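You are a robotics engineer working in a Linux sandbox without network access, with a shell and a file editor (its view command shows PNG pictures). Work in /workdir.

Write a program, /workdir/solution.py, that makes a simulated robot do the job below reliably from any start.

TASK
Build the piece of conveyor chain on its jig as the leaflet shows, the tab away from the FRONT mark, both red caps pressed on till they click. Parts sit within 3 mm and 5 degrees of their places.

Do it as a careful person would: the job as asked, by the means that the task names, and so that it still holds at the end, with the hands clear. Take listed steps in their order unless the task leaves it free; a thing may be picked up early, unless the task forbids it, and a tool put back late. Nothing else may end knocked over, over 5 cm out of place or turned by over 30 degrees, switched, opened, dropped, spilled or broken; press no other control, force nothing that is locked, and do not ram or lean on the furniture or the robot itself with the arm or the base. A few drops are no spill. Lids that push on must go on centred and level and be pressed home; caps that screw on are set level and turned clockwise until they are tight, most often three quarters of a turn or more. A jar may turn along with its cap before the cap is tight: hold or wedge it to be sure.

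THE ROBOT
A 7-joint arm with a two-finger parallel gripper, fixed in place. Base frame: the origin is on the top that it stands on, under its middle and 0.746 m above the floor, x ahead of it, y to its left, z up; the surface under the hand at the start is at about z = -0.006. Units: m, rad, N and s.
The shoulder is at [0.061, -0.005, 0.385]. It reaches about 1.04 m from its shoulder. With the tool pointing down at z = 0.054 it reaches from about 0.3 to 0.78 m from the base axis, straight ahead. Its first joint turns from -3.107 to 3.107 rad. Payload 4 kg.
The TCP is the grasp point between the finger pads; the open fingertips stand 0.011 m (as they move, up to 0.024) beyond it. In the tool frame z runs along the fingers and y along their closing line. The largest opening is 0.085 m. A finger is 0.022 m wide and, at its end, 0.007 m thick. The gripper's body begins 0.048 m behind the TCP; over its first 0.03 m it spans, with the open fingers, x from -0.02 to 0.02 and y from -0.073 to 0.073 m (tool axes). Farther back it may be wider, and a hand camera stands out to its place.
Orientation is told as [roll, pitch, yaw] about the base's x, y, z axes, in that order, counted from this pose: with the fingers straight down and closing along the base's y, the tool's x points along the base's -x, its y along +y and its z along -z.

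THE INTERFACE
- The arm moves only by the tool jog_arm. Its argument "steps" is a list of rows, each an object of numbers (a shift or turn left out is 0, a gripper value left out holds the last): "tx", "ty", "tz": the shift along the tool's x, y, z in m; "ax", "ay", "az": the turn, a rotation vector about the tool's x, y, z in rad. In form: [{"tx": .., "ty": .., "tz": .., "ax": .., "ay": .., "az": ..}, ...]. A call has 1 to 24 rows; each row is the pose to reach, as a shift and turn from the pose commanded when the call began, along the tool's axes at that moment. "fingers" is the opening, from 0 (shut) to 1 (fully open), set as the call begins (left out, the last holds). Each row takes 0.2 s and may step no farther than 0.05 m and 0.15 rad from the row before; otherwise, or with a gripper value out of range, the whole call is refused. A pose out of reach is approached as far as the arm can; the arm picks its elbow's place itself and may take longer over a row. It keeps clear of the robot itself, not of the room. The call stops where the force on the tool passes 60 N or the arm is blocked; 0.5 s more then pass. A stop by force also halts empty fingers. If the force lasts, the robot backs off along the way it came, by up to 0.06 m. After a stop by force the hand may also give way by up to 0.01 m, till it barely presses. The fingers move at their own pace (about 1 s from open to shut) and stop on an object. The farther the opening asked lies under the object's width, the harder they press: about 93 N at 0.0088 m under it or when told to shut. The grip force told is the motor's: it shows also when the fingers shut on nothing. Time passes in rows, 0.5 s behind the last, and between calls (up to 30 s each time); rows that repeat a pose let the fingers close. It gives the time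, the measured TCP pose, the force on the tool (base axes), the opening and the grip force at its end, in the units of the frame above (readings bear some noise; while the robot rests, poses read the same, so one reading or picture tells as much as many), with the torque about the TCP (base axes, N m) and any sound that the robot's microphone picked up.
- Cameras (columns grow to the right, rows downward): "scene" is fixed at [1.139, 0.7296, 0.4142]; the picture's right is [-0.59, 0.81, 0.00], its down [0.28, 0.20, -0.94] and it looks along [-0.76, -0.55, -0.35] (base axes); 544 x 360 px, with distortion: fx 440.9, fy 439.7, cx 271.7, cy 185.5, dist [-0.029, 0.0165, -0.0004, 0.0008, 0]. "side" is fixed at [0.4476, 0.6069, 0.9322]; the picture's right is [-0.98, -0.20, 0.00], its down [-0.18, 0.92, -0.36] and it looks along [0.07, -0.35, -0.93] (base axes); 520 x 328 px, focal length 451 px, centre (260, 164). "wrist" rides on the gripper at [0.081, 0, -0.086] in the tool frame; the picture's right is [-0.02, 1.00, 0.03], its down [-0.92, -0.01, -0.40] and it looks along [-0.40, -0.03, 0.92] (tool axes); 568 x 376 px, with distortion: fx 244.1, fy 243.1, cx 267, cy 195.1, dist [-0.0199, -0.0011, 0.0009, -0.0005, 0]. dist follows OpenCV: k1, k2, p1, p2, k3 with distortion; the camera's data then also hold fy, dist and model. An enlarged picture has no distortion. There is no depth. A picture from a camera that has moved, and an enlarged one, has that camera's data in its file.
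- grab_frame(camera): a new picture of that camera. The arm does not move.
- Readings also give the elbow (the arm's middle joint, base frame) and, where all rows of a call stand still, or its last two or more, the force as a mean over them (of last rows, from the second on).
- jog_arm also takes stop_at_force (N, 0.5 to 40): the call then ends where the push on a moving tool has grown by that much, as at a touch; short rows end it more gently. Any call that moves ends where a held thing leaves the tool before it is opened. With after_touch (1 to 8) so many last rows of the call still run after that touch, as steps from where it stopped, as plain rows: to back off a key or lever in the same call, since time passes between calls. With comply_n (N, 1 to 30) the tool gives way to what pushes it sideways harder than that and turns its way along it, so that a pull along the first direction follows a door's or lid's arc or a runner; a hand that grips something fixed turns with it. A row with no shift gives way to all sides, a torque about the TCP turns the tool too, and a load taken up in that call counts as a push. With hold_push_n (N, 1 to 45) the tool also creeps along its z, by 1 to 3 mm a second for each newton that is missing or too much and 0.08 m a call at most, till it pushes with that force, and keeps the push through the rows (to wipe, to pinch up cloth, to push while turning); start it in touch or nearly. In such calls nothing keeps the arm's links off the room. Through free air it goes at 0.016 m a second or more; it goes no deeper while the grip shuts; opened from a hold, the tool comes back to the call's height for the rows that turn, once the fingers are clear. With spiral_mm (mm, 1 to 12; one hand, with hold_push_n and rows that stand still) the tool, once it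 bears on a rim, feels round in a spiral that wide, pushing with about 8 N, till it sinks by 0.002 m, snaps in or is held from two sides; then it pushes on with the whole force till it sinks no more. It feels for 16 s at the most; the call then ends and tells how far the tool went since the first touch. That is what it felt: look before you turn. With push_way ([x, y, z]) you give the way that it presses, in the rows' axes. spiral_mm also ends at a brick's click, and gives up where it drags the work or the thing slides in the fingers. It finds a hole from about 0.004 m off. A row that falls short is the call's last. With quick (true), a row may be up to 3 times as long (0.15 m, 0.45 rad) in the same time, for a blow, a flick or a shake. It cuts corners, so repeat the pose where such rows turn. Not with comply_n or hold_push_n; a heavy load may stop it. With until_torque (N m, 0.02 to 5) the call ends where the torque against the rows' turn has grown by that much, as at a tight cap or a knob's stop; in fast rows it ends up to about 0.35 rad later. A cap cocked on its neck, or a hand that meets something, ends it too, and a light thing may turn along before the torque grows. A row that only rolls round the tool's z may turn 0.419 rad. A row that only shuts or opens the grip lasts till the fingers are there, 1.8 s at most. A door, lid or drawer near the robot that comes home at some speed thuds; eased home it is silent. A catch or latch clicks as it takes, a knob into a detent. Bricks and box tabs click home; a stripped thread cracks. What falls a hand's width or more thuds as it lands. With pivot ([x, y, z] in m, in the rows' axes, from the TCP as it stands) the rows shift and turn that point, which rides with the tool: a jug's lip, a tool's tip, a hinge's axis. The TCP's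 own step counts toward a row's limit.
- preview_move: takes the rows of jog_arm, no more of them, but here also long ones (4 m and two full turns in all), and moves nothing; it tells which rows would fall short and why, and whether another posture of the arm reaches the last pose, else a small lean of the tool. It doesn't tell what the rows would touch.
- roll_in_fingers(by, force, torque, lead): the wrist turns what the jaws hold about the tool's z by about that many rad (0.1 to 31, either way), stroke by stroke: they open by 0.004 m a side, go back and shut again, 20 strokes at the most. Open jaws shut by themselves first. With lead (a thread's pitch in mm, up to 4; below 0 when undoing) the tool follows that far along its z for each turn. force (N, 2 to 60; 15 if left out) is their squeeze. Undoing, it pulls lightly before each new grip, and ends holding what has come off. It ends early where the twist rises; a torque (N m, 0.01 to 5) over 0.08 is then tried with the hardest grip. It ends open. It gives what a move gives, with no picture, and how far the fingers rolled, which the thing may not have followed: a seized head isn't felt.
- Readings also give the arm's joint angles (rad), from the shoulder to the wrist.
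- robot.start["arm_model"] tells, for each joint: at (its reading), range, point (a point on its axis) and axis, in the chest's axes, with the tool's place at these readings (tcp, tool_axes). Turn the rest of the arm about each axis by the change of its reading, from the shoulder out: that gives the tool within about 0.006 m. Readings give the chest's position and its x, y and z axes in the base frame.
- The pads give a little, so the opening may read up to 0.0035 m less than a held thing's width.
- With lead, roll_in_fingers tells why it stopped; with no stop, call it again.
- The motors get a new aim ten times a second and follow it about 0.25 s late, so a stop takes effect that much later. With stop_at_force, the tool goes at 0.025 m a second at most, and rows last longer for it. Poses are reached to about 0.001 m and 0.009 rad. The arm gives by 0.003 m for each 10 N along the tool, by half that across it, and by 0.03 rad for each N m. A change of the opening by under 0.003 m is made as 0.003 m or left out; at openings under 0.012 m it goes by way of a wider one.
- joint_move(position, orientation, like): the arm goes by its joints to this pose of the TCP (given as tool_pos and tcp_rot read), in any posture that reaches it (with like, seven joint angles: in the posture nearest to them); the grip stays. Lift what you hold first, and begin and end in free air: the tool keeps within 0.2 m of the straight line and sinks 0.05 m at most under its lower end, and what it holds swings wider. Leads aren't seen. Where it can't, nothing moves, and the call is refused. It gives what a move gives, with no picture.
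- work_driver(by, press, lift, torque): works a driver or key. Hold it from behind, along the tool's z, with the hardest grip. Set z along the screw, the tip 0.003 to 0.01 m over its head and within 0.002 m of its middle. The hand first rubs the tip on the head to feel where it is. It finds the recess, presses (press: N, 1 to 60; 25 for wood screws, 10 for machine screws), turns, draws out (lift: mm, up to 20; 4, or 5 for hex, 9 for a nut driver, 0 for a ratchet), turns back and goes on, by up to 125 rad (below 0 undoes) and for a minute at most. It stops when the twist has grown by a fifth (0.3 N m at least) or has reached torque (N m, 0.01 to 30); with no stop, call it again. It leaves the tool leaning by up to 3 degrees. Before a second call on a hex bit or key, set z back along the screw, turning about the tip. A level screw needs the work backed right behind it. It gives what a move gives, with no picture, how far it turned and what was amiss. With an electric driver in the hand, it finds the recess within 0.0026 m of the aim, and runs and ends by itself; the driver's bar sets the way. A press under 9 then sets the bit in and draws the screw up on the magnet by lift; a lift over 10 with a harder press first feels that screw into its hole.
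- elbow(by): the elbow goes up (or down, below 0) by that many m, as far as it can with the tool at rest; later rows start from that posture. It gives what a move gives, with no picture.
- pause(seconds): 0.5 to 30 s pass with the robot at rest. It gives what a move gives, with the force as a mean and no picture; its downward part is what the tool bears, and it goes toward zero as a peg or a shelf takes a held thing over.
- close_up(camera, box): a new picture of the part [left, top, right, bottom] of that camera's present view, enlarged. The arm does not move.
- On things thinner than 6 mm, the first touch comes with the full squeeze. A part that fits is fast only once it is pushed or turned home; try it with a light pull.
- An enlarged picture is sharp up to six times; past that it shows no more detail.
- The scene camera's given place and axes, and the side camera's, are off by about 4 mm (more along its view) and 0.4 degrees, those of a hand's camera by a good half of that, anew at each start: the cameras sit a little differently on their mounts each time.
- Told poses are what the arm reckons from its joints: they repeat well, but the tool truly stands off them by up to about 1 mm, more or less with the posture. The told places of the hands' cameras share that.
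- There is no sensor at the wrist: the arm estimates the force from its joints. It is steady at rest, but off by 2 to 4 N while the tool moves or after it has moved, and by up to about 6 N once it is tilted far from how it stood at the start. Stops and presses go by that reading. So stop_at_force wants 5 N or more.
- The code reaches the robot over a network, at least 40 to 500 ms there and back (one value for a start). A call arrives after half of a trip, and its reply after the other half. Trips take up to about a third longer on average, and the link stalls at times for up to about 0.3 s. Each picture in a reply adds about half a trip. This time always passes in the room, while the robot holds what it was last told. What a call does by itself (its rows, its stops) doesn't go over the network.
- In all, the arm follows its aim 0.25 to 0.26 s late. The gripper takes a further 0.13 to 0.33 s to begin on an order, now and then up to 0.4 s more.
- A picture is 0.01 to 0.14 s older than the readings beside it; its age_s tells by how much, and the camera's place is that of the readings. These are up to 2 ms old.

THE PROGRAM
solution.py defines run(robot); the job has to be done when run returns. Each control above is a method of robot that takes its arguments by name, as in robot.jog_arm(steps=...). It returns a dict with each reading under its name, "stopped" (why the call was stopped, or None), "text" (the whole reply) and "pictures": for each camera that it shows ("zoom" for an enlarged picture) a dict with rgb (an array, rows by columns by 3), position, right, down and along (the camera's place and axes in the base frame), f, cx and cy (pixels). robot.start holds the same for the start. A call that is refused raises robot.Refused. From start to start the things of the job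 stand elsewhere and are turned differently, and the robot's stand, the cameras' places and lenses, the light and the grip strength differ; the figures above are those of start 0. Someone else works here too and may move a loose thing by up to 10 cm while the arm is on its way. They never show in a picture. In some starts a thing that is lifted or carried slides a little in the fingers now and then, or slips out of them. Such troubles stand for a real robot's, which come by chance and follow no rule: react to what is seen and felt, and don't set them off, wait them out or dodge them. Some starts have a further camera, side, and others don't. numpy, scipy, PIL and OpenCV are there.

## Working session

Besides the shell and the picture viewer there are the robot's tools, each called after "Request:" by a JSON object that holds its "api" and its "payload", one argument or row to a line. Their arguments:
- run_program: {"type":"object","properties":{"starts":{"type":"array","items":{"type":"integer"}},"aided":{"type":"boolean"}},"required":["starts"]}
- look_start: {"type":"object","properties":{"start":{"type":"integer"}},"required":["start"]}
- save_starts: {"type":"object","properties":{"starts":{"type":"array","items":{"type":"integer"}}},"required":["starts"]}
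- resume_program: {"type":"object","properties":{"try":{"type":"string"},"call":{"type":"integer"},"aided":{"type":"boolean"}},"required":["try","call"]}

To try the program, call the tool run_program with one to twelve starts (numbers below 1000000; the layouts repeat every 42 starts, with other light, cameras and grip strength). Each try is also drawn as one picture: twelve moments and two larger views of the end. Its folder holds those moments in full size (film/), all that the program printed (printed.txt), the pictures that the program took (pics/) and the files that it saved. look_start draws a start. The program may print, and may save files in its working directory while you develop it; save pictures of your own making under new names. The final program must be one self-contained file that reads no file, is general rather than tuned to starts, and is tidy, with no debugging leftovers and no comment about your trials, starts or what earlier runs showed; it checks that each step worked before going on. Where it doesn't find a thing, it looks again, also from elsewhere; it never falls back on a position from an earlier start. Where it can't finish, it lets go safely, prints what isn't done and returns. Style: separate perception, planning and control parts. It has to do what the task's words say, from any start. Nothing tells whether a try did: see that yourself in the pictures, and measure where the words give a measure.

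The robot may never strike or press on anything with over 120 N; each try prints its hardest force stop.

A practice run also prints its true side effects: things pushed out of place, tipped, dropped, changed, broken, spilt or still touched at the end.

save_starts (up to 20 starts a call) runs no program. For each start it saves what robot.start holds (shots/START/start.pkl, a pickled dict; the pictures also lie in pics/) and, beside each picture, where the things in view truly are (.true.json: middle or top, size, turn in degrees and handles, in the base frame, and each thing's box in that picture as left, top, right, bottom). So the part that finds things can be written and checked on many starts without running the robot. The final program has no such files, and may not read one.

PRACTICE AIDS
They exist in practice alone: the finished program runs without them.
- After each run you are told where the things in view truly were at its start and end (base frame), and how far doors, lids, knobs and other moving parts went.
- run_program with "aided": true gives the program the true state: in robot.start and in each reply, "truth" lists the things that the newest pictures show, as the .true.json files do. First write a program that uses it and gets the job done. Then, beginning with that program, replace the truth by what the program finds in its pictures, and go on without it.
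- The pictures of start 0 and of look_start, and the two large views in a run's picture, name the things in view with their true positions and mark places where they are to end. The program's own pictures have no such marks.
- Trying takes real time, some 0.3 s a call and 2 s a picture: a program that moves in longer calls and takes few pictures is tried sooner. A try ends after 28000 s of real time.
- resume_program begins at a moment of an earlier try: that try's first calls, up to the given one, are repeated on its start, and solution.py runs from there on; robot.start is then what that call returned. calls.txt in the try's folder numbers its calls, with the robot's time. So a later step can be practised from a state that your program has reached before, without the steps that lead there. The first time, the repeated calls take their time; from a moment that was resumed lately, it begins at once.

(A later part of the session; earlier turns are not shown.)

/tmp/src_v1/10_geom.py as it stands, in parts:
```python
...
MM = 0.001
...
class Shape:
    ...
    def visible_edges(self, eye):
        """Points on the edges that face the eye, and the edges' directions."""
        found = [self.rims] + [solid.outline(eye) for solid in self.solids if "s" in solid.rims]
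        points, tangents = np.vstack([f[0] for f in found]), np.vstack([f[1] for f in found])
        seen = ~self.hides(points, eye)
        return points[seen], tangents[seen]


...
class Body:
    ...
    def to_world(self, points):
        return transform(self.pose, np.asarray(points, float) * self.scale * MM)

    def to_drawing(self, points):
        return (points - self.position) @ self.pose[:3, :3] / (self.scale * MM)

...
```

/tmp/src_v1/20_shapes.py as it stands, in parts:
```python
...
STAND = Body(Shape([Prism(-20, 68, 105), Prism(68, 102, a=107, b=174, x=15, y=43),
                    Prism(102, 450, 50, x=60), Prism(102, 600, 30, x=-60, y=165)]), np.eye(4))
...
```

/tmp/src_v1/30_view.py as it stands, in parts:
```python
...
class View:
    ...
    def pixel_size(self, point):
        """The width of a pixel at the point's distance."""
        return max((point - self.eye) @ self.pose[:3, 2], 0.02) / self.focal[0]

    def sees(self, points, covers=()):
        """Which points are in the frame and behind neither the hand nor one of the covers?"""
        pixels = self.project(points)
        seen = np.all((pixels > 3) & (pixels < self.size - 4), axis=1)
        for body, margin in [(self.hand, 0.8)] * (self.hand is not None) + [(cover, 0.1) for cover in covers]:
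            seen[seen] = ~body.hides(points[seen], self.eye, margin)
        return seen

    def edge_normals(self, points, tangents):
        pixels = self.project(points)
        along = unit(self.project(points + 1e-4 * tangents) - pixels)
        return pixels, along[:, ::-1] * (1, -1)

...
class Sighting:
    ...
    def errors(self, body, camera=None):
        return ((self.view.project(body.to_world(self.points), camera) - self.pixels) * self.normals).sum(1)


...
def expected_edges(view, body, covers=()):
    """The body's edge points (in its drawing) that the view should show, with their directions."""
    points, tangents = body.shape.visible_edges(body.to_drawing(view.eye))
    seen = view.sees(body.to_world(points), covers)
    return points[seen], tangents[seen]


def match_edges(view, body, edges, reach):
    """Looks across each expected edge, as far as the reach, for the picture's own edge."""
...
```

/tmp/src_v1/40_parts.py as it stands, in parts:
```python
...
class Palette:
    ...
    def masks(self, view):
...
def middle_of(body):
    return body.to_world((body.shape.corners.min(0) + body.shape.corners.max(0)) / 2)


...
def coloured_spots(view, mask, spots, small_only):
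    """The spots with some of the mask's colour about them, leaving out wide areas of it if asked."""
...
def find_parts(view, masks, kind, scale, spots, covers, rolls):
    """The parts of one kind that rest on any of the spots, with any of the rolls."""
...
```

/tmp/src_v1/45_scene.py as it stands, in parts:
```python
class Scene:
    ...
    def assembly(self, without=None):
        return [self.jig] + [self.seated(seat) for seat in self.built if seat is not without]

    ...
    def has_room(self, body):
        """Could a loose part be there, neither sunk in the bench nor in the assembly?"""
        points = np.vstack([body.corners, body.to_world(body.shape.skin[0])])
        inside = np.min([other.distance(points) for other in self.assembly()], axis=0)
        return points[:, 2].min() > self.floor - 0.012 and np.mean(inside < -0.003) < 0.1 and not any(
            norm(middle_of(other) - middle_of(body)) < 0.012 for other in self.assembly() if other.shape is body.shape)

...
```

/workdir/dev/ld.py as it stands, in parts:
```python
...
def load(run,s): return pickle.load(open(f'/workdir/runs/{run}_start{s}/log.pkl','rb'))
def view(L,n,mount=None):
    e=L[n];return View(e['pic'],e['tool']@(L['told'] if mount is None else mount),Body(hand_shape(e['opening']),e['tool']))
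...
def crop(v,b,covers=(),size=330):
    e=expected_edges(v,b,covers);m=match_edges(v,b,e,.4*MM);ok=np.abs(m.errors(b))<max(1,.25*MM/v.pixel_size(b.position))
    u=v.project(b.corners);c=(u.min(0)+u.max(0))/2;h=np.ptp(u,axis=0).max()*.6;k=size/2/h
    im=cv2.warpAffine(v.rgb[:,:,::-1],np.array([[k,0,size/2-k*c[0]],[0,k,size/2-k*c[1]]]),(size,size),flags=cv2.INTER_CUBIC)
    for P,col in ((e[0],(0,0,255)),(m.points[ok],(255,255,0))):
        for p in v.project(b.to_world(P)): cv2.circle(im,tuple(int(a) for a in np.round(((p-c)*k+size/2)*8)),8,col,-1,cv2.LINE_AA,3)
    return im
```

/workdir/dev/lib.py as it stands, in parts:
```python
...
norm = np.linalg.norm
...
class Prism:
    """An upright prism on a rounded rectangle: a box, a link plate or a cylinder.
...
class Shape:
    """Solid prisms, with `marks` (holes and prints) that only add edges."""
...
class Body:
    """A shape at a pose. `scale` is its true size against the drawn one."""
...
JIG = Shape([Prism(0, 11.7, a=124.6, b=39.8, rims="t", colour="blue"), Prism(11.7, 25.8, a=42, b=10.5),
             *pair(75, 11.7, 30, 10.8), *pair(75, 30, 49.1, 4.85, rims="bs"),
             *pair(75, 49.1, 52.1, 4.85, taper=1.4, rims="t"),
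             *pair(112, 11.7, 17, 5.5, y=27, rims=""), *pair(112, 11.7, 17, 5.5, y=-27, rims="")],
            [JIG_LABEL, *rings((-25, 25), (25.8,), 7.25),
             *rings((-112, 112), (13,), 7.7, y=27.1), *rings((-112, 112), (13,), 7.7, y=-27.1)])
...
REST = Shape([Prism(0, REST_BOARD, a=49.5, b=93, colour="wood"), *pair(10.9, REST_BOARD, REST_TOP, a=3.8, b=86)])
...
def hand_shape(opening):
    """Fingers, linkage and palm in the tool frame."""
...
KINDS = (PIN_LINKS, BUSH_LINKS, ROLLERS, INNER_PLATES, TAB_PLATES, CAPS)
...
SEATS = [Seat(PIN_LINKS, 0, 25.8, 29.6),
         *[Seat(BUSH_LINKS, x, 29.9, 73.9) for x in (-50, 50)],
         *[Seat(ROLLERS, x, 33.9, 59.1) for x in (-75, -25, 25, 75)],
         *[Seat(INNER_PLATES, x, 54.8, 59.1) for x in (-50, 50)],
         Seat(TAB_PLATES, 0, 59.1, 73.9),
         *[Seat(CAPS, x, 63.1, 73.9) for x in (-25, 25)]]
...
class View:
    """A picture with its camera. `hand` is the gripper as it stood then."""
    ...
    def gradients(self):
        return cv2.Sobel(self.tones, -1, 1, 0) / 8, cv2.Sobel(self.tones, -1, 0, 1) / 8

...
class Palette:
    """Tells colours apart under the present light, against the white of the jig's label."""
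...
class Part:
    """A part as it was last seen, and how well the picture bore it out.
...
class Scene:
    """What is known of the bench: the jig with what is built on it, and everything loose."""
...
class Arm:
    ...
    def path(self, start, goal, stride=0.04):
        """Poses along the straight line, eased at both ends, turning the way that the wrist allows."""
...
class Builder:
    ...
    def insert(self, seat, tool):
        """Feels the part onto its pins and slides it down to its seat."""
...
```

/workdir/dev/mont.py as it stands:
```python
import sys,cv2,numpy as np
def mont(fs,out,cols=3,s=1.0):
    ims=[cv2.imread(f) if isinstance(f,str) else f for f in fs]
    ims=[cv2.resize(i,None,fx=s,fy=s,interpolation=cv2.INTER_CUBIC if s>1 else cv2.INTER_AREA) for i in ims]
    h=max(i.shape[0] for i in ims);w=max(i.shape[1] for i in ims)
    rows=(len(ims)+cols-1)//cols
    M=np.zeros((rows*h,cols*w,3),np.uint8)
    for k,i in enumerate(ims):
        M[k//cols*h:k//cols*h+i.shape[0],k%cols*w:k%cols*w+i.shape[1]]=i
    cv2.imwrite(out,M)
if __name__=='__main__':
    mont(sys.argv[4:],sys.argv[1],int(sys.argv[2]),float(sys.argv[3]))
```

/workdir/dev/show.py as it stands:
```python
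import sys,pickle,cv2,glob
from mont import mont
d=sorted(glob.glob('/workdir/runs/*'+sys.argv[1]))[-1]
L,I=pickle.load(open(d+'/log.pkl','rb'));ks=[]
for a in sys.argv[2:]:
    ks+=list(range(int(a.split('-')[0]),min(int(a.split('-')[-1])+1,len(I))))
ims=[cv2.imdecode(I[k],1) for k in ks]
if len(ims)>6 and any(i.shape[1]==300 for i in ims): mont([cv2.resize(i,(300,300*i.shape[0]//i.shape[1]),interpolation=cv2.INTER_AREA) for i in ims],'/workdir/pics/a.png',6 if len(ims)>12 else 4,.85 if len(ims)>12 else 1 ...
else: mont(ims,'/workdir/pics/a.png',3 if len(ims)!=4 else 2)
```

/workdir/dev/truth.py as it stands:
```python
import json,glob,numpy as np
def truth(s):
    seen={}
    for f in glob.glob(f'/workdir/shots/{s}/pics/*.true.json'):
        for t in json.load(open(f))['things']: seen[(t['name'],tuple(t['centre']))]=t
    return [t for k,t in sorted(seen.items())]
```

```bash
cd /workdir; cat src/50_reach.py src/60_plan.py src/70_arm.py
```

```text
# =============================================================================
# Planning
# =============================================================================


def tool_axes(yaw, lean=(0.0, 0.0)):
    """Fingers down, turned by the yaw, then leaned by a level rotation vector."""
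    return turn(*lean) @ turn(z=yaw) @ TOOL_DOWN


def yaw_and_lean(tool):
    lean = turn_between((0, 0, -1), tool[:3, 2])
    return yaw_of(turn(*-lean) @ tool[:3, :3] @ TOOL_DOWN), lean[:2]


class Reach:
    """What the arm can reach with its elbow up, from the lengths of its links."""

    def __init__(self, start):
        model = start["arm_model"]
        joints = np.array(model["point"])
        self.shoulder = joints[1] + start["chest position"]
        self.upper_arm, self.forearm = norm(joints[3] - joints[1]), norm(joints[5] - joints[3])
        self.hand = norm(model["tcp"] - joints[5])

    def wrist(self, tool):
        return tool[:3, 3] - self.hand * tool[:3, 2]

    def azimuth(self, point):
        return np.arctan2(point[1] - self.shoulder[1], point[0] - self.shoulder[0])

    def twist(self, tool):
        """About the last joint's angle: 0 with the camera on the side away from the robot."""
        return wrap(np.pi + yaw_and_lean(tool)[0] - self.azimuth(self.wrist(tool)))

    def elbow(self, tool):
        """Where the elbow is at its highest."""
        span = self.wrist(tool) - self.shoulder
        length, way = norm(span), unit(span)
        cosine = min((length ** 2 + self.upper_arm ** 2 - self.forearm ** 2) / (2 * length * self.upper_arm), 1)
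        return self.shoulder + self.upper_arm * (cosine * way + np.sqrt(1 - cosine ** 2) * unit((0, 0, 1) - way[2] * way))

    def strain(self, tool):
        """0 for an easy pose, 1 at the edge of what the arm can do, infinite beyond."""
        wrist, twist = self.wrist(tool), abs(self.twist(tool))
        length, longest = norm(wrist - self.shoulder), self.upper_arm + self.forearm
        if not 0.26 < length < longest - 0.007 or unit(wrist - self.elbow(tool)) @ tool[:3, 2] < np.cos(1.9):
            return np.inf
        return max(0.0, (length - longest + 0.032) / 0.025, (0.30 - length) / 0.04, twist - 2.3, 10 * (twist - 2.8))


def viewpoints(reach, mount, target, distance, yaws, slant=12 * DEG):
    """Reachable tool poses that aim the hand camera at the target, the easiest first.

    The line of sight is slanted that far from the tool's z, toward the fingers.
    """
    in_tool = mount[:3, 3] + distance * np.array([-np.sin(slant), 0, np.cos(slant)])
    outward = turn(z=reach.azimuth(target))[:2, :2] @ (0, -1)
    ranked = []
    for order, yaw in enumerate(yaws):
        for lean in np.arange(-40, 61, 5) * DEG:
            axes = tool_axes(yaw, lean * outward)
            tool = make_pose(target - axes @ in_tool, axes)
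            ranked.append((abs(lean) + 0.2 * reach.strain(tool) + 0.03 * order, tool))
    return [tool for cost, tool in sorted(ranked, key=lambda entry: entry[0]) if np.isfinite(cost)]



class Room:
    """The bench and the things on it, as obstacles."""

    def __init__(self, scene, without=None):
        self.floor = scene.floor
        self.things = [(body, body.corners) for body in scene.bodies(without)]
        self.boxes = np.array([(corners.min(0) - 0.025, corners.max(0) + 0.025) for _, corners in self.things])

    def clears(self, body, gap=0.2 * MM):
        points = body.corners
        low, high = points.min(0), points.max(0)
        if low[2] < self.floor + gap:
            return False
        for k in np.flatnonzero(np.all((self.boxes[:, 0] < high) & (self.boxes[:, 1] > low), axis=1)):
            near = points[np.all((points > self.boxes[k, 0]) & (points < self.boxes[k, 1]), axis=1)]
            thing, corners = self.things[k]
            if len(near) and (thing.distance(near).min() < gap or body.distance(corners).min() < gap):
                return False
        return True


def plan_view_pose(room, reach, mount, target, distance, yaws):
    """The easiest pose, clear of everything, from which the hand camera sees the target. Or None."""
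    hand = hand_envelope(FULL_OPENING, 0.0)
    for tool in viewpoints(reach, mount, target, distance, yaws):
        if room.clears(Body(hand, tool), 0.02) and not STAND.hides(target[None], (tool @ mount)[:3, 3], 15)[0]:
            return tool
    return None


def plan_route(room, path, start, goal, load):
    """Poses to pass, as low as the load (bodies in the tool frame) gets over everything."""
    for level in min(start[2, 3], goal[2, 3]) + np.array([0, 0.02, 0.04, 0.06, 0.08, 0.11, 0.15, 0.22, 0.3]):
        first, last = (shifted(pose, z=max(level - pose[2, 3], 0)) for pose in (start, goal))
        if all(room.clears(body.at(pose @ body.pose), 0.008) for pose in path(first, last, 0.012) for body in load):
            break
    return [first] * int(level > start[2, 3]) + [last] * int(level > goal[2, 3]) + [goal]


@dataclass
class Grasp:
    """The tool's pose for a pick, and the pose that the part will then have in the tool frame."""
    tool: np.ndarray
    held: np.ndarray
    width: float
    opening: float
    square: bool


APPROACH = 0.04
LEANS = np.array([0] + [side * lean for lean in (5, 10, 15, 20, 25, 31, 37, 45, 53, 61) for side in (-1, 1)]) * DEG
MARGIN_COSTS = {4 * MM: 0.0, 2 * MM: 0.35, 0.8 * MM: 1.0}
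SKEWS = [(roll * DEG, spin * DEG) for roll, spin in product((0, -7, 7, -13, 13), (0, -12, 12, -24, 24))]


def opening_for(width, margin):
    return float(np.clip(round(width + 2 * margin + 0.005, 3), 0.013, FULL_OPENING))


def lean_of(tool):
    return np.pi - tilt_of(tool)


def approaches(part, grip, skews):
    """Tool axes for the grip, each with its closing direction on the part and its angle to that."""
    if grip.closing:
        ways = [side * np.array(grip.closing) for side in (-1, 1)]
    else:
        ways = [turn(z=angle) @ ALONG for angle in np.arange(0, 360, 15) * DEG]
    for closing in ways @ part.body.pose[:3, :3].T:
        if abs(closing[2]) < 0.6:
            down = unit((0, 0, -1) + closing[2] * closing)
            square = np.c_[np.cross(closing, down), closing, down]
            for (roll, spin), lean in product(skews if grip.closing else skews[:1], LEANS):
                yield turn(z=spin) @ square @ turn(x=roll) @ turn(y=lean), closing, np.hypot(roll, spin)


def bites(line, across, axes, offset):
    """Tool poses that put the grip's line between the pads, deepest first, and how poor a hold each gives.

    The poses are those of the fingertips, and `across` spans the part from pad to pad.
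    """
    origin = line.mean(0) + offset * axes[:, 0]
    sides = np.array([(line + side * across - origin) @ axes for side in (-0.5, 0.5)])
    depths = np.sort(np.where(np.abs(sides[..., 0]) < 0.0102, sides[..., 2], np.inf), axis=1).max(0)
    depths = depths[np.isfinite(depths)]
    spacing = norm(line[1] - line[0])
    least, plenty = (min(int(length / spacing), len(line) - 1) for length in (0.005, 0.016))
    if len(depths) <= least:
        return []
    return [(make_pose(origin + depth * axes[:, 2], axes), 1 - min(np.sum(depths < depth - 0.9 * MM) / plenty, 1))
            for depth in np.linspace(depths[-1] + 3 * MM, depths[least] + MM, 9)]


def rough_grasps(reach, part, skews, near, shunned):
    """Families of grasps that differ only in depth, each with its cost before obstacles are counted."""
    upright = part.body.pose[:3, 2]
    for grip in part.kind.grips:
        line = part.body.to_world(np.linspace(grip.start, grip.end, 23))
        width = grip.width * MM * part.body.scale
        for axes, closing, skew in approaches(part, grip, skews):
            tool = make_pose(line.mean(0) - 0.015 * axes[:, 2], axes)
            facing = -axes[:, 2] @ upright
            cost = (grip.rank + reach.strain(tool) + 0.6 * lean_of(tool) + 4 * skew
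                    + 1.2 * np.arccos(np.clip(abs(facing) if part.kind.two_sided else facing, -1, 1))
                    + 0.04 * abs(reach.twist(tool) - reach.twist(near))
                    + sum(angle_between(tool, other) < 25 * DEG for other in shunned))
            if np.isfinite(cost):
                for offset, (margin, extra) in product((0, -5 * MM, 5 * MM), MARGIN_COSTS.items()):
                    yield cost + extra + 30 * abs(offset), line, closing * width, axes, offset, margin, skew


def plan_grasp(scene, reach, part, target, near, shunned=(), skews=SKEWS[:1]):
    """The best grasp on the part from which it can go to the target (None: anywhere). Or None."""
    room, whole_room = Room(scene, without=part), Room(scene)

    def grasp_at(tips, line, across, margin, skew):
        width = norm(across)
        spanned = width / np.cos(skew) + 0.022 * np.tan(skew)
        tool, opening = tips @ make_pose((0, 0, -fingertip_depth(width))), opening_for(spanned, margin)
        hand = hand_envelope(opening, margin, round(spanned + 0.002, 3))
        if not all(whole_room.clears(Body(hand, tool @ make_pose((0, 0, -back)))) for back in (0, APPROACH / 2)):
            return None
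        middle = make_pose(line.mean(0))
        squaring = middle @ make_pose(axes=turn(*turn_between(unit(across), tool[:3, 1]))) @ inv(middle)
        held = inv(tool) @ squaring @ part.body.pose
        if target is not None and plan_release(room, reach, part.kind, target, held, width, tool) is None:
            return None
        return Grasp(tool, held, width, opening, skew == 0)

    best, least = None, np.inf
    families = sorted(rough_grasps(reach, part, skews, near, shunned), key=lambda family: family[0])
    for cost, line, across, axes, offset, margin, skew in families[:4000]:
        if cost >= least:
            break
        options = [bite for bite in bites(line, across, axes, offset) if cost + bite[1] < least]
        if options and grasp_at(options[-1][0], line, across, margin, skew):
            for tips, shortfall in options:
                if grasp := grasp_at(tips, line, across, margin, skew):
                    best, least = grasp, cost + shortfall
                    break
    return best


def like_poses(kind, body):
    """All the poses in which a part of the kind fills the same room as the body."""
    poses = [body.pose @ level_pose((0, 0, 0), spin) for spin in np.arange(0, 6.28, kind.period or 30 * DEG)]
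    flip = make_pose((0, 0, body.shape.corners[:, 2].max() * MM * body.scale), turn(x=np.pi))
    return poses + [pose @ flip for pose in poses if kind.two_sided]


def plan_release(room, reach, kind, target, held, width, near):
    """The part's pose on the target and the opening to let go with, where the hand fits best. Or None."""
    options = []
    for pose in like_poses(kind, target):
        tool = pose @ inv(held)
        if lean_of(tool) < 63 * DEG and np.isfinite(strain := reach.strain(tool)):
            cost = strain + 0.04 * abs(reach.twist(tool) - reach.twist(near))
            options += [(cost + extra, pose, tool, margin) for margin, extra in ((2 * MM, 0.0), (0.8 * MM, 0.6))]
    for _, pose, tool, margin in sorted(options, key=lambda option: option[0]):
        opening = opening_for(width, margin)
        if room.clears(Body(hand_envelope(opening, margin, round(width, 3)), tool)):
            return pose, opening
    return None


def plan_laying_down(scene, reach, kind, held, width, near):
    """A tool pose that sets the held body on a free patch beside the jig, as near upright as can be. Or None."""
    room, opening = Room(scene), opening_for(width, 2 * MM)
    hand = hand_envelope(opening, 0.0, round(width, 3))
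    spots = scene.jig.to_world(grid(np.arange(-240, 241, 15), np.arange(-135, 106, 15), [0]))
    free = np.min([body.distance(spots + (0, 0, 0.005)) for body in scene.bodies()], axis=0)
    awkward = np.abs(norm(spots[:, :2] - reach.shoulder[:2], axis=1) - 0.48)
    spot = spots[np.argmax(np.minimum(free, 0.075) - 0.12 * awkward)]
    options = []
    for yaw, lean in product(np.arange(0, 360, 15) * DEG, LEANS):
        tool = make_pose(axes=tool_axes(yaw) @ turn(y=lean))
        part = held.at(tool @ held.pose)
        underside, lowest = part.corners[:, 2].min(), Body(hand, tool).corners[:, 2].min() - 0.3 * MM
        tool = shifted(tool, *spot - (*middle_of(part)[:2], min(underside, lowest)))
        tilt = min(tilt_of(part.pose), np.pi - tilt_of(part.pose)) if kind.two_sided else tilt_of(part.pose)
        options.append((2 * tilt + 0.3 * abs(lean) + 60 * max(underside - lowest, 0) + reach.strain(tool)
                        + 0.04 * abs(reach.twist(tool) - reach.twist(near)), tool))
    return next((tool for cost, tool in sorted(options, key=lambda option: option[0])
                 if np.isfinite(cost) and room.clears(Body(hand, shifted(tool, z=0.006)), 0.004)), None)

# =============================================================================
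# Control: the arm
# =============================================================================


class Trouble(Exception):
    """A step did not work out, but may if it is tried again."""


class Missing(Exception):
    """The job can't go on."""


class Arm:
    """Moves, grips and takes pictures, all in base-frame poses.

    Rows count from the commanded pose, which the robot doesn't tell. `aim` follows it by
    dead reckoning, and is drawn toward the measured pose after each move through free air.
    """

    ROW_KEYS = ("tx", "ty", "tz", "ax", "ay", "az")
    MAX_ROWS = 24
    STIFFNESS = 2500.0

    def __init__(self, robot):
        self.robot = robot
        self.reading = robot.start
        self.reach = Reach(robot.start)
        self.lens = robot.start["pictures"]["wrist"]
        self.mount = inv(self.pose) @ camera_pose(self.lens)
        self.aim = self.pose
        self.aim_weight = 3
        self.idle_force = np.zeros(3)
        self.clicked = False

    @property
    def pose(self):
        axes = Rotation.from_euler("xyz", self.reading["tcp_rot"]).as_matrix()
        return make_pose(self.reading["tool_pos"], axes @ TOOL_DOWN)

    @property
    def opening(self):
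        return self.reading["opening"]

    @property
    def force(self):
        """The force on the tool beyond what it last read in free air."""
        return self.reading["contact_force"] - self.idle_force

    def jog(self, poses, **options):
        """One call through the poses. Tells whether it ran to its end."""
        steps = [inv(self.aim) @ pose for pose in poses]
        rows = [dict(zip(self.ROW_KEYS, np.r_[s[:3, 3], turn_vector(s[:3, :3])].tolist())) for s in steps]
        self.reading = self.robot.jog_arm(steps=rows, **options)
        text = self.reading["text"]
        self.clicked |= any(sound in text.partition("heard:")[2].split("\n")[0] for sound in ("click", "snap"))
        way, lag = unit(poses[-1][:3, 3] - self.aim[:3, 3]), self.pose[:3, 3] - poses[-1][:3, 3]
        if "on the row's line" in text and norm(np.cross(lag, way)) < 0.003:
            self.aim = shifted(poses[-1], *way * (lag @ way))
        elif self.reading["stopped"] or "short" in text or norm(lag) > 0.035:
            self.aim, self.aim_weight = self.pose, 0
        elif "hold_push_n" in options:
            self.aim, self.aim_weight = shifted(self.pose, z=-self.force[2] / self.STIFFNESS), 0
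        else:
            self.aim = poses[-1]
            return True
        return False

    def path(self, start, goal, stride=0.04):
        """Poses along the straight line, eased at both ends, turning the way that the wrist allows."""
        (yaw0, lean0), (yaw1, lean1) = yaw_and_lean(start), yaw_and_lean(goal)
        joints = self.reading["joint angles"]
        wound = joints[6] + joints[4] * np.cos(joints[5])
        twist = wound + wrap(self.reach.twist(start) - wound)
        sweep = wrap(self.reach.azimuth(self.reach.wrist(goal)) - self.reach.azimuth(self.reach.wrist(start)))
        spin = wrap(yaw1 - yaw0)
        overwound = twist + spin - sweep
        if abs(overwound) > np.pi + 0.1 and abs(spin) + abs(sweep) > 0.3:
            spin -= 2 * np.pi * np.sign(overwound)
        shift = goal[:3, 3] - start[:3, 3]
        count = max(1, int(np.ceil(max(norm(shift) / stride, (abs(spin) + norm(lean1 - lean0)) / 0.14))))
        paces = np.ones(count) if count < 2 else np.r_[0.3, 0.7, np.ones(count - 2), 0.7, 0.3]
        return [make_pose(start[:3, 3] + s * shift, tool_axes(yaw0 + s * spin, lean0 + s * (lean1 - lean0)))
                for s in np.cumsum(paces) / paces.sum()]

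    def move(self, goal, stride=0.04, **options):
        """Goes straight to the goal. Tells whether it got there unhindered."""
        far = norm(goal[:3, 3] - self.pose[:3, 3]) > 0.02 and norm(self.force) < 12
        poses = self.path(self.aim, goal, stride) + [goal] * 2
        for first in range(0, len(poses), self.MAX_ROWS):
            if not self.jog(poses[first:first + self.MAX_ROWS], **options):
                return False
        if far and not options:
            self.idle_force = np.array(self.reading["contact_force"])
            self.aim_weight = min(self.aim_weight + 1, 10)
            error = inv(self.aim) @ self.pose
            self.aim = self.aim @ make_pose(error[:3, 3] / self.aim_weight,
                                            turn(*turn_vector(error[:3, :3]) / self.aim_weight))
        return True

    def settle(self):
        self.jog([self.aim] * 3)

    def push(self, goal, force):
        """Goes slowly toward the goal till it meets that much force. Gives how far short it ends."""
        way = unit(goal[:3, 3] - self.aim[:3, 3])
        for _ in range(3):
            before = self.pose[:3, 3]
            if self.move(goal, 0.003, stop_at_force=force) or (self.pose[:3, 3] - before) @ way < 0.001:
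                break
            if abs(self.force @ way) > force:
                break
        return (goal[:3, 3] - self.pose[:3, 3]) @ way

    def feel_round(self, force):
        """Bears down and circles till what is held sinks in."""
        self.jog([self.aim] * 4, hold_push_n=force, spiral_mm=3, push_way=(-self.aim[2, :3]).tolist())

    def press_till_click(self):
        """Presses straight down, harder step by step. Tells whether a click came."""
        for _ in range(12):
            if self.clicked or self.force[2] > 44 or not self.jog([shifted(self.aim, z=-0.003)] * 3):
                break
        self.ease_off()
        return self.clicked

    def ease_off(self):
        """Takes the push off what the tool bears on."""
        self.move(shifted(self.aim, z=max(self.pose[2, 3] - self.aim[2, 3] - 0.5 * MM, 0)), 0.005)

    def raise_elbow(self):
        sag = self.reach.elbow(self.pose)[2] - self.reading["elbow"][2]
        if sag > 0.02:
            self.reading = self.robot.elbow(by=float(min(sag, 0.15)))

    def set_opening(self, opening):
        if abs(opening - self.opening) > 0.0015:
            self.jog([self.aim] * 2, fingers=float(np.clip(opening / FULL_OPENING, 0, 1)))

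    def close_on(self, width):
        self.jog([self.aim] * 4, fingers=max(width - 0.009, 0) / FULL_OPENING)

    def grips(self, width):
        """Do the shut fingers stand on something about that wide?"""
        return self.opening > max(width - 0.005, 0.0003)

    def look(self, points=None, margin=0.0):
        """A picture from the hand camera, enlarged to the points and a margin round them."""
        frame = View(self.lens, self.pose @ self.mount)
        low, high = np.zeros(2), frame.size
        if points is not None:
            flat = np.clip((frame.project(points) - frame.centre) / frame.focal, -1.6, 1.6)
            squared = (flat ** 2).sum(1, keepdims=True)
            pixels = flat * (1 + self.lens.get("dist", [0])[0] * squared) * frame.focal + frame.centre
            extent = np.ptp(pixels, axis=0) + 2 * margin / frame.pixel_size(points.mean(0))
            extent = frame.size * np.clip((extent / frame.size).max(), 1 / 6, 1)
            low = np.clip((pixels.min(0) + pixels.max(0) - extent) / 2, 0, frame.size - extent)
            high = low + extent
        picture = self.robot.close_up(camera="wrist", box=[int(v) for v in (*low, *high)])["pictures"]["zoom"]
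        return View(picture, self.pose @ self.mount, Body(hand_shape(self.opening), self.pose))
```

```bash
cd /workdir/dev; python3 show.py 016_start8 1 4 22 25; cp ../pics/a.png ../pics/a8.png; cat t5.py ld.py
```

```text
from ld import *
import lib,sys
C=pickle.load(open('/tmp/cal.pkl','rb'))
for s in map(int,sys.argv[1:]):
    run,m,jp,sc=C[s]
    L=load(run,s);jig=Body(JIG,jp,sc);V=[view(L,'s%d'%i,m) for i in range(4)];t0=time.time()
    pal=Palette([view(L,'j%d'%i,m) for i in range(4)],jig)
    S=Scene(jig,pal);S.leaflet=leaf=find_leaflet(V,pal,jig)
    for v,x in zip(V,(-.33,-.11,.11,.33)): S.update(v,transform(jp,(x,0,0)),.17,.27)
    T=[(t['name'],true_body(t,sc)) for t in truth(s) if t['name'] in SH];F=S.loose;out=[];used=set()
    for n,b in T:
        if b.shape is REST: continue
        c=[(norm(middle_of(f.body)-middle_of(b)),f) for f in F if f.body.shape is b.shape]
        e,f=min(c,key=lambda x:x[0],default=(9,None))
        if e<.01: used.add(f);out.append('%s %.1f/%.2f'%(n[:5],e/MM,f.merit)+('t%d'%(tilt_of(f.body.pose)/DEG) if tilt_of(f.body.pose)>.01 else ''))
        else: out.append('MISS '+n)
    print(s,'%.0fs'%(time.time()-t0),*out,'| FALSE',[(f.kind.name,round(float(f.merit),2),jig.to_drawing(f.body.position).round().tolist()) for f in F if f not in used])
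    if leaf: print('     leaf',jig.to_drawing(leaf.position).round(),round(leaf.shape.solids[0].a*2),round(wrap(yaw_of(leaf.pose)-yaw_of(jp))/DEG),end=' ')
    print('rest',S.rest and (S.rest.position.round(3),round(yaw_of(S.rest.pose)/DEG)))
    pickle.dump(dict(jig=jig,pal=pal,leaf=leaf,rest=S.rest and S.rest.pose,loose=[(KINDS.index(p.kind),p.body.pose,p.merit) for p in F]),open(f'/tmp/scene{s}.pkl','wb'))
from lib import *
import pickle,glob,time
from mont import mont
from truth import truth
def load(run,s): return pickle.load(open(f'/workdir/runs/{run}_start{s}/log.pkl','rb'))
def view(L,n,mount=None):
    e=L[n];return View(e['pic'],e['tool']@(L['told'] if mount is None else mount),Body(hand_shape(e['opening']),e['tool']))
def draw(v,bodies,covers=(),im=None,col=(255,255,0)):
    im=v.rgb[:,:,::-1].copy() if im is None else im
    for b in bodies:
        for u in v.project(b.to_world(expected_edges(v,b,covers)[0])): cv2.circle(im,tuple(int(a) for a in np.round(u*8)),6,col,-1,cv2.LINE_AA,3)
    return im
SH={'pin link':PIN_LINK,'bush link':BUSH_LINK,'chain roller':ROLLER,'inner link plate':INNER_PLATE,'tab plate':TAB_PLATE,'pin cap':CAP,'link plate rest':REST}
def true_body(t,scale):
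    sh=SH[t['name']];scale=1 if sh is REST else scale;c=(sh.corners.min(0)+sh.corners.max(0))/2
    return Body(sh,level_pose(t['centre'],t['yaw']*DEG)@make_pose(-c*scale*MM),scale)
def crop(v,b,covers=(),size=330):
    e=expected_edges(v,b,covers);m=match_edges(v,b,e,.4*MM);ok=np.abs(m.errors(b))<max(1,.25*MM/v.pixel_size(b.position))
    u=v.project(b.corners);c=(u.min(0)+u.max(0))/2;h=np.ptp(u,axis=0).max()*.6;k=size/2/h
    im=cv2.warpAffine(v.rgb[:,:,::-1],np.array([[k,0,size/2-k*c[0]],[0,k,size/2-k*c[1]]]),(size,size),flags=cv2.INTER_CUBIC)
    for P,col in ((e[0],(0,0,255)),(m.points[ok],(255,255,0))):
        for p in v.project(b.to_world(P)): cv2.circle(im,tuple(int(a) for a in np.round(((p-c)*k+size/2)*8)),8,col,-1,cv2.LINE_AA,3)
    return im
```

View /workdir/pics/a8.png

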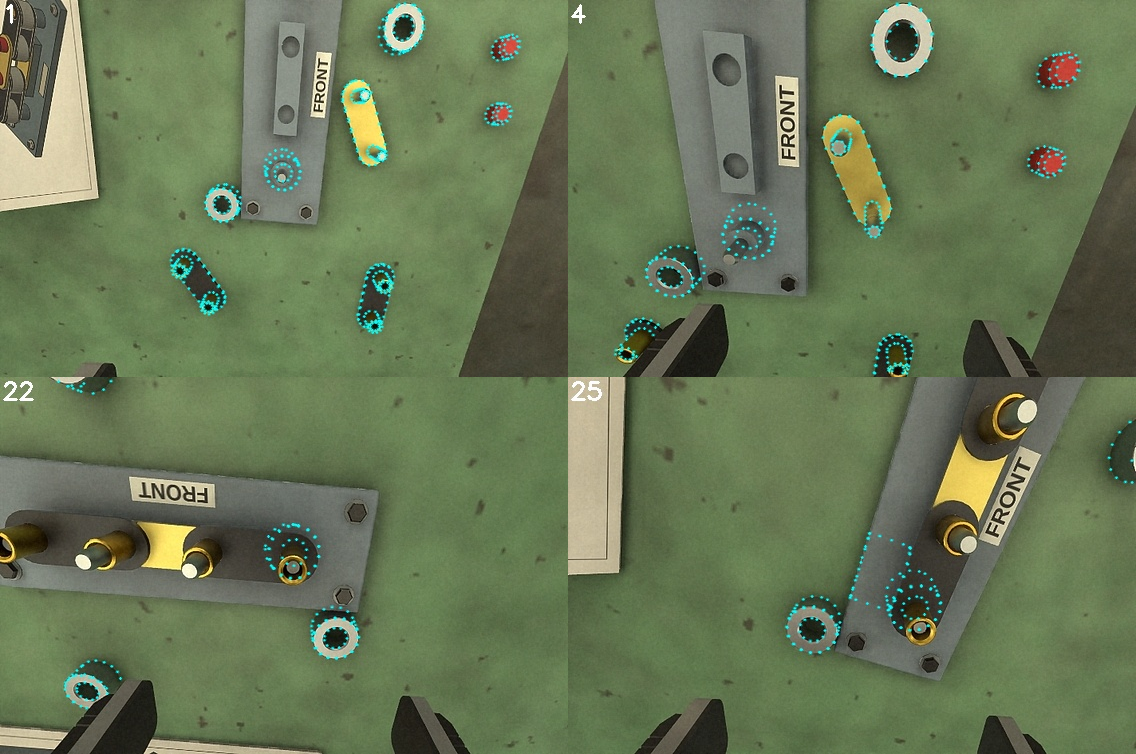

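```bash
cd /workdir/dev; ls ../runs | tail -18; ls ../runs/016_start8; cat state.py truth.py; cat > rp.py <<'EOF'
from ld import *
import lib
def logs(run):
    d=sorted(glob.glob('/workdir/runs/*'+run))[-1]
    return pickle.load(open(d+'/log.pkl','rb'))[0]
def V(e):
    return View(dict(rgb=cv2.imdecode(e['png'],1),f=e['f'],cx=e['c'][0],cy=e['c'][1]),e['pose'],Body(hand_shape(e['opening']),e['tool']))
def SC(e):
    pal=Palette.__new__(Palette);pal.white=e['white'];pal.bench_warmth=e['warm']
    S=Scene(Body(JIG,e['jig'],e['scale']),pal);S.floor=e['floor'];S.built=[SEATS[k] for k in e['built']]
    S.rest=Body(REST,e['rest']) if e['rest'] is not None else None
    if e['leaf']: S.leaflet=Body(Shape([Prism(-170,3,a=e['leaf'][1],b=175,y=175)]),e['leaf'][0])
    S.loose=[Part(KINDS[k],Body(KINDS[k].shape,p,e['scale']),m) for k,p,m in e['loose']]
    return S
RUNS=sorted(x.split('/')[-1] for x in glob.glob('/workdir/runs/01[56]_*'))
EOF
cat > /tmp/n.py <<'EOF'
import sys;sys.path.insert(0,'/workdir/dev')
from rp import *
for r in RUNS:
    L=logs(r);out=[]
    for what in ('update','part','held'):
        x=[]
        for e in [e for e in L if e['what']==what][:5]:
            v=V(e);g=norm(cv2.blur(v.gradients[0],(1,4)),axis=2);x.append(np.percentile(g,[30,50]))
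        out.append(what+str(np.mean(x,0).round(4)))
    print(r,*out)
EOF
python3 /tmp/n.py
```

```text
012_start0
013_start0
014_start0
015_start14
015_start2
015_start5
016_start1
016_start10
016_start11
016_start12
016_start15
016_start16
016_start18
016_start3
016_start4
016_start6
016_start7
016_start8
calls.txt
film
film.png
log.pkl
pics
printed.txt
solution.py
trace.txt
import pickle,glob,sys,numpy as np,base64
# usage: state.py run n  -> prints code that restores arm/scene from the log entry with picture number n
L,I=pickle.load(open(glob.glob('/workdir/runs/*'+sys.argv[1])[-1]+'/log.pkl','rb'))
e=dict([x for x in L if x['n']==int(sys.argv[2])][0]);del e['png']
print('''
import base64
_E=_pk.loads(base64.b64decode(%r))
def _restore(robot):
    e=_E
    s0=_pk.loads(base64.b64decode(%r))
    robot.start.setdefault('arm_model',s0['arm_model']);robot.start.setdefault('chest position',s0['chest position'])
    robot.start.update(robot.pause(seconds=2))
    robot.start['pictures']=robot.grab_frame(camera='wrist')['pictures']
    arm=Arm(robot);arm.mount=inv(e['tool'])@e['pose']
    pal=Palette.__new__(Palette);pal.white,pal.bench_warmth=e['white'],e['warm']
    S=Scene(Body(JIG,e['jig'],e['scale']),pal);S.floor=e['floor'];S.built=[SEATS[k] for k in e['built']]
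    S.rest=None if e['rest'] is None else Body(REST,e['rest'])
    S.leaflet=e['leaf'] and Body(Shape([Prism(-170,3,a=e['leaf'][1],b=175,y=175)]),e['leaf'][0])
    S.loose=[Part(KINDS[k],Body(KINDS[k].shape,p,e['scale']),m) for k,p,m in e['loose']]
    return arm,S,Builder(arm,S)
'''%(base64.b64encode(pickle.dumps(e)).decode(),base64.b64encode(pickle.dumps({k:v for k,v in pickle.load(open('/workdir/shots/0/start.pkl','rb')).items() if k in('arm_model','chest position')})).decode()))
import json,glob,numpy as np
def truth(s):
    seen={}
    for f in glob.glob(f'/workdir/shots/{s}/pics/*.true.json'):
        for t in json.load(open(f))['things']: seen[(t['name'],tuple(t['centre']))]=t
    return [t for k,t in sorted(seen.items())]
015_start14 update[0.0031 0.0053] part[0.0029 0.0045] held[0.0035 0.0062]
015_start2 update[0.0046 0.0073] part[0.0049 0.0075] held[0.0057 0.0091]
015_start5 update[0.003  0.0052] part[0.0025 0.0039] held[0.003  0.0051]
016_start1 update[0.0043 0.007 ] part[0.0044 0.0066] held[0.0053 0.0086]
016_start10 update[0.003  0.0052] part[0.0026 0.0041] held[0.003  0.0053]
016_start11 update[0.0036 0.006 ] part[0.0031 0.0049] held[0.0037 0.0065]
016_start12 update[0.0031 0.0053] part[0.0028 0.0043] held[0.0032 0.0054]
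016_start15 update[0.0036 0.0059] part[0.0034 0.0052] held[0.004  0.0066]
016_start16 update[0.0068 0.0105] part[0.0078 0.0117] held[0.0084 0.0131]
016_start18 update[0.0055 0.0085] part[0.0059 0.0091] held[0.0074 0.0118]
016_start3 update[0.0054 0.0084] part[0.0056 0.0084] held[0.0063 0.0102]
016_start4 update[0.0058 0.0088] part[0.0063 0.0095] held[0.007  0.0111]
016_start6 update[0.0031 0.0052] part[0.0028 0.0044] held[0.0033 0.0056]
016_start7 update[0.0037 0.0062] part[0.0035 0.0054] held[0.0041 0.0069]
016_start8 update[0.0056 0.0088] part[0.0063 0.01  ] held[0.0066 0.0106]
```

```bash
cd /workdir; for s in 10 6; do echo "--- $s"; grep -v "^  update\|^  jig\|^  seated" runs/016_start$s/trace.txt | cut -c1-170 | grep -B5 -A1 "RECOVER" ; done
```

```text
--- 10
  pregrasp #17 0.92 [-0.4, -0.3, 0.4] [0.0, 0.0, -0.1]
  grasp at [0.856, 0.044, 0.016] lean 20 twist -0.2 w 63.8 open 77 held [-6.4, 0.0, 24.8] 
  held #18 False 0.91 [0.4, 0.1, 0.5] [-0.0, -0.3, -0.0]
  opening 63.7
    jog t=177 {} lag [0.6, 0.4, 0.1] F [-1.0, 0.0, 2.0] open 55.2 stopped in row 3: the held thing left the tool; the commanded pose is   
  RECOVER <run_path>.Trouble: the bush link slipped out of the fingers
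  pregrasp #21 0.96 [-0.6, -0.8, 0.0] [0.0, 0.0, 0.4]
--
  pregrasp #34 0.86 [-0.2, 0.3, -0.1] [0.0, 0.0, 0.0]
  grasp at [0.575, 0.024, 0.018] lean 0 twist 2.0 w 31.9 open 45 held [0.0, 0.0, 27.3] 
  held #35 False 0.97 [-0.9, 0.0, -0.1] [0.1, -0.5, 0.0]
  opening 31.5
    jog t=305 {} lag [17.8, 113.9, -15.8] F [-0.0, 1.0, 1.0] open 21.2 stopped in row 3: the held thing left the tool; the commanded pose is   
  RECOVER <run_path>.Trouble: the roller slipped out of the fingers
  pregrasp #38 0.88 [-0.0, 0.5, -0.5] [8.9, 5.9, -0.1]
--
  in [0.1, -0.6, -0.3]
== roller 25  t=359 real 527
  pregrasp #45 0.92 [0.1, -0.5, -0.0] [0.0, 0.0, 0.0]
  grasp at [0.378, -0.103, 0.018] lean 0 twist 0.8 w 31.9 open 45 held [0.0, 0.0, 27.3] 
    jog t=389 {} lag [0.0, 0.0, 0.5] F [0.0, 0.0, 0.0] open 21.6 stopped in row 7: the held thing left the tool; the commanded pose is   
  RECOVER <run_path>.Trouble: the roller slipped out of the fingers
  pregrasp #48 0.88 [-0.1, -0.7, -0.0] [0.0, 0.0, 0.0]
--
  pregrasp #54 0.94 [-0.2, -0.3, 0.2] [0.0, 0.0, 0.0]
  grasp at [0.759, -0.045, 0.018] lean 0 twist 0.1 w 31.9 open 45 held [0.0, 0.0, 27.3] 
  held #55 False 0.85 [-0.9, 0.1, 0.4] [0.1, -0.2, -0.0]
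  opening 31.5
    jog t=479 {} lag [0.1, -0.9, 0.9] F [-1.0, 1.0, 1.0] open 22.3 stopped in row 5: the held thing left the tool; the commanded pose is   
  RECOVER <run_path>.Trouble: the roller slipped out of the fingers
  pregrasp #58 0.86 [-0.5, -0.4, 0.0] [0.0, 0.0, 0.0]
  grasp at [0.771, -0.084, 0.018] lean 5 twist -0.4 w 31.9 open 45 held [-1.1, -0.0, 27.3] 
    jog t=503 {} lag [-0.0, 0.2, -1.1] F [-0.0, 0.0, 0.0] open 22.8 stopped in row 6: the held thing left the tool; the commanded pose is   
  RECOVER <run_path>.Trouble: the roller slipped out of the fingers
  pregrasp #61 0.89 [-0.3, -0.7, -0.2] [0.0, 0.0, 0.0]
  grasp at [0.771, -0.085, 0.018] lean 5 twist 0.7 w 31.9 open 45 held [-1.1, 0.0, 27.3] 
    jog t=529 {} lag [0.6, 0.0, 0.1] F [-0.0, -2.0, -1.0] open 20.7 stopped in row 7: the held thing left the tool; the commanded pose is   
  RECOVER <run_path>.Trouble: the roller slipped out of the fingers
  pregrasp #64 0.87 [-1.1, -0.2, -0.3] [0.0, 0.0, 0.0]
--
  pregrasp #84 0.91 [0.3, -0.6, -1.1] [-0.0, -0.0, -0.1]
  grasp at [0.595, 0.02, 0.014] lean 0 twist 0.2 w 29.0 open 42 held [-0.0, 0.0, 22.7] 
  held #85 False 0.94 [-0.4, 0.1, 0.6] [0.0, 0.4, -0.3]
  opening 28.8
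    jog t=762 {} lag [0.5, -0.2, 0.9] F [-1.0, -0.0, -0.0] open 20.0 stopped in row 5: the held thing left the tool; the commanded pose is   
  RECOVER <run_path>.Trouble: the inner plate slipped out of the fingers
  pregrasp #88 0.92 [-0.2, -0.6, 0.2] [0.0, 0.0, -0.1]
--- 6
  pregrasp #38 0.85 [0.0, -0.0, 0.1] [0.0, 0.0, 0.0]
  grasp at [0.512, -0.077, 0.024] lean 0 twist -1.7 w 34.4 open 47 held [-0.0, -0.0, 27.6] 
  held #39 False 0.95 [-0.1, 0.1, 0.3] [0.1, -0.5, 0.0]
  opening 33.7
    jog t=368 {} lag [-3.0, -14.9, -1.5] F [-1.0, 2.0, -1.0] open 22.9 stopped in row 6: the held thing left the tool; the commanded pose is   
  RECOVER <run_path>.Trouble: the roller slipped out of the fingers
  pregrasp #42 0.86 [-0.7, -1.5, 1.0] [-9.1, 4.1, -0.0]
--
  pregrasp #56 0.96 [-0.3, -0.5, 0.4] [0.0, 0.0, 0.1]
  grasp at [0.691, 0.21, 0.036] lean 0 twist 0.6 w 31.3 open 44 held [-0.0, -0.0, 23.7] 
  held #57 False 0.95 [-0.2, 0.1, -0.0] [0.0, -0.1, 0.1]
  opening 31.1
    jog t=534 {} lag [0.4, 0.6, 0.7] F [-0.0, 0.0, 1.0] open 20.3 stopped in row 6: the held thing left the tool; the commanded pose is   
  RECOVER <run_path>.Trouble: the inner plate slipped out of the fingers
  pregrasp #60 0.97 [0.6, -0.2, 0.6] [0.0, 0.0, -0.0]
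  grasp at [0.69, 0.212, 0.036] lean 0 twist -2.5 w 31.3 open 44 held [0.0, 0.0, 23.7] 
  held #61 False 0.97 [0.4, 0.0, -0.0] [0.1, -0.1, -0.2]
  opening 31.1
    jog t=605 {} lag [16.2, 12.4, -0.6] F [2.0, -1.0, 3.0] open 22.0 stopped in row 21: the held thing left the tool; the commanded pose is  
  RECOVER <run_path>.Trouble: the inner plate slipped out of the fingers
  pregrasp #64 0.82 [0.4, 0.1, 3.3] [-0.2, -2.9, 1.1]
--
  held #82 True 0.75 [-1.8, -0.5, 6.9] [-0.1, -3.3, -2.1]
  held #84 False 0.75 [-0.1, 0.1, 0.1] [-0.2, 0.1, -0.2]
    jog t=813 {'hold_push_n': 10, 'spiral_mm': 3} lag [-1.4, 0.2, -1.5] F [-0.0, -1.0, 1.0] open 4.0 stopped in row 4: it sank and bears again, or is held from two sides;
    jog t=814 {'stop_at_force': 15} lag [0.0, 0.1, 11.4] F [-0.0, -2.0, 1.0] open 4.0 stopped in row 5: the force on the tool changed by as much as was aske  
    jog t=832 {'hold_push_n': 20, 'spiral_mm': 3} lag [-2.4, -0.1, -4.9] F [-2.0, -1.0, 2.0] open 4.0 stopped in row 4: it sank and bears again, or is held from two sides
  RECOVER <run_path>.Trouble: the tab plate jams on its way down
  LAY DOWN
```

```bash
cd /workdir/dev; cat > c1.py <<'EOF'
# collect candidates (all kinds, all lies) in views that show the jig
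from rp import *
import sys
cv2.setNumThreads(1)
lib.GOOD_MERIT=0.5
for r in RUNS[int(sys.argv[1])::2]:
    L=logs(r);U=[(k,e) for k,e in enumerate(L) if e['what']=='update']
    sure=[(k,middle_of(Body(KINDS[k].shape,p,e['scale']))) for e in L for k,p,m in e['loose'] if m>.8]
    U=[(k,e) for k,e in U if V(e).sees(SC(e).jig.corners).mean()>.6]
    U=[U[i] for i in np.unique(np.linspace(0,len(U)-1,3).astype(int))];out=[];t=time.time()
    for n,e in U:
        v,S=V(e),SC(e);masks=S.palette.masks(v);covers=S.assembly()+[STAND]
        low,raised=(s[v.sees(s,[STAND])] for s in S.spots(S.jig.position,.15,.07))
        for kind in KINDS:
            grey,mask=kind.colour in('black','steel'),masks[kind.colour]
            spots=np.vstack([coloured_spots(v,mask,low,grey),coloured_spots(v,mask,raised,False)])
            for p in find_parts(v,masks,kind,S.jig.scale,spots,covers,kind.lies):
                true=any(k==KINDS.index(kind) and norm(q-middle_of(p.body))<.006 for k,q in sure)
                near=any(norm(q-middle_of(p.body))<.03 for k,q in sure)
                if S.has_room(p.body): out.append((n,KINDS.index(kind),p.body.pose,p.merit,p.flat is not None,true,near))
    pickle.dump(out,open(f'/tmp/cand_{r}.pkl','wb'))
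    print(r,'%.0fs'%(time.time()-t),'false:',[(KINDS[o[1]].name[:3],round(float(o[3]),2)) for o in out if not o[6] and o[3]>.56],flush=True)
EOF
export OMP_NUM_THREADS=1 OPENBLAS_NUM_THREADS=1; (timeout 570 python3 c1.py 0 > /tmp/c0.txt 2>&1 & timeout 570 python3 c1.py 1 > /tmp/c1.txt 2>&1; wait); cat /tmp/c0.txt /tmp/c1.txt
```

```text
015_start14 19s false: [('rol', 0.7)]
015_start5 33s false: [('rol', 0.67)]
016_start10 39s false: [('rol', 0.62), ('rol', 0.62)]
016_start12 9s false: [('rol', 0.65), ('rol', 0.62), ('pin', 0.56), ('rol', 0.65), ('rol', 0.7)]
016_start16 16s false: [('rol', 0.59), ('rol', 0.59), ('rol', 0.66), ('rol', 0.64), ('rol', 0.58)]
016_start3 26s false: [('rol', 0.6), ('rol', 0.77), ('rol', 0.75), ('rol', 0.61)]
016_start6 38s false: [('rol', 0.69), ('rol', 0.75), ('tab', 0.6), ('rol', 0.58), ('inn', 0.79)]
016_start8 49s false: [('rol', 0.65), ('rol', 0.59)]
015_start2 13s false: [('rol', 0.69), ('rol', 0.6)]
016_start1 18s false: [('rol', 0.74), ('rol', 0.64), ('rol', 0.56)]
016_start11 42s false: [('rol', 0.84), ('rol', 0.67), ('rol', 0.85), ('rol', 0.66), ('rol', 0.62), ('rol', 0.58), ('bus', 0.56), ('rol', 0.75), ('rol', 0.81), ('rol', 0.86)]
016_start15 22s false: [('rol', 0.69), ('rol', 0.73), ('rol', 0.63)]
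016_start18 36s false: [('rol', 0.62)]
016_start4 25s false: [('rol', 0.58), ('rol', 0.73), ('tab', 0.69)]
016_start7 32s false: [('rol', 0.65), ('rol', 0.64), ('rol', 0.6)]
```

```bash
cd /workdir/dev; cat > c2.py <<'EOF'
from rp import *
def own(view,body,covers):
    points,tangents=expected_edges(view,body,covers)
    pixels,normals=view.edge_normals(body.to_world(points),tangents@body.pose[:3,:3].T)
    keep=np.ones(len(points),bool);px=view.pixel_size(body.position)
    for c in covers:
        if c is STAND: continue
        p,t=c.shape.visible_edges(c.to_drawing(view.eye));u,n=view.edge_normals(c.to_world(p),t@c.pose[:3,:3].T)
        gap=pixels[:,None]-u
        keep&=~((norm(gap,axis=2)<4*MM/px)&(np.abs((gap*n).sum(2))<1+.8*MM/px)&(np.abs(normals@n.T)>.8)).any(1)
    edges=points[keep],tangents[keep]
    tol=max(1.0,.25*MM/px);err=match_edges(view,body,edges,.4*MM).errors(body)
    tot=len(body.shape.visible_edges(body.to_drawing(view.eye))[0])
    return np.sum(np.abs(err)<tol),keep.sum(),len(keep),tot
if __name__=='__main__':
  ims=[];T=[]
  for r in RUNS:
    L=logs(r)
    for n,k,pose,m,ask,true,near in pickle.load(open(f'/tmp/cand_{r}.pkl','rb')):
        if near and not(true and m>.7) or m<.66: continue
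        e=L[n];v,S=V(e),SC(e);b=Body(KINDS[k].shape,pose,e['scale']);c=S.assembly();a=own(v,b,c)
        if true: T.append((m,a[0]/max(a[1],25),a[0]/a[3]));continue
        im=crop(v,b,c,190);cv2.putText(im,'%.2f%s %.2f %.2f'%(m,'a'*ask,a[0]/max(a[1],25),a[0]/a[3]),(2,12),0,.45,(255,255,255),1);ims.append(im)
  mont(ims,'/workdir/pics/a.png',7);print(np.percentile(T,[0,5,25,50],axis=0).round(2))
EOF
python3 c2.py
```

```text
[[0.74 0.74 0.48]
 [0.75 0.75 0.69]
 [0.84 0.85 0.83]
 [0.89 0.9  0.89]]
```

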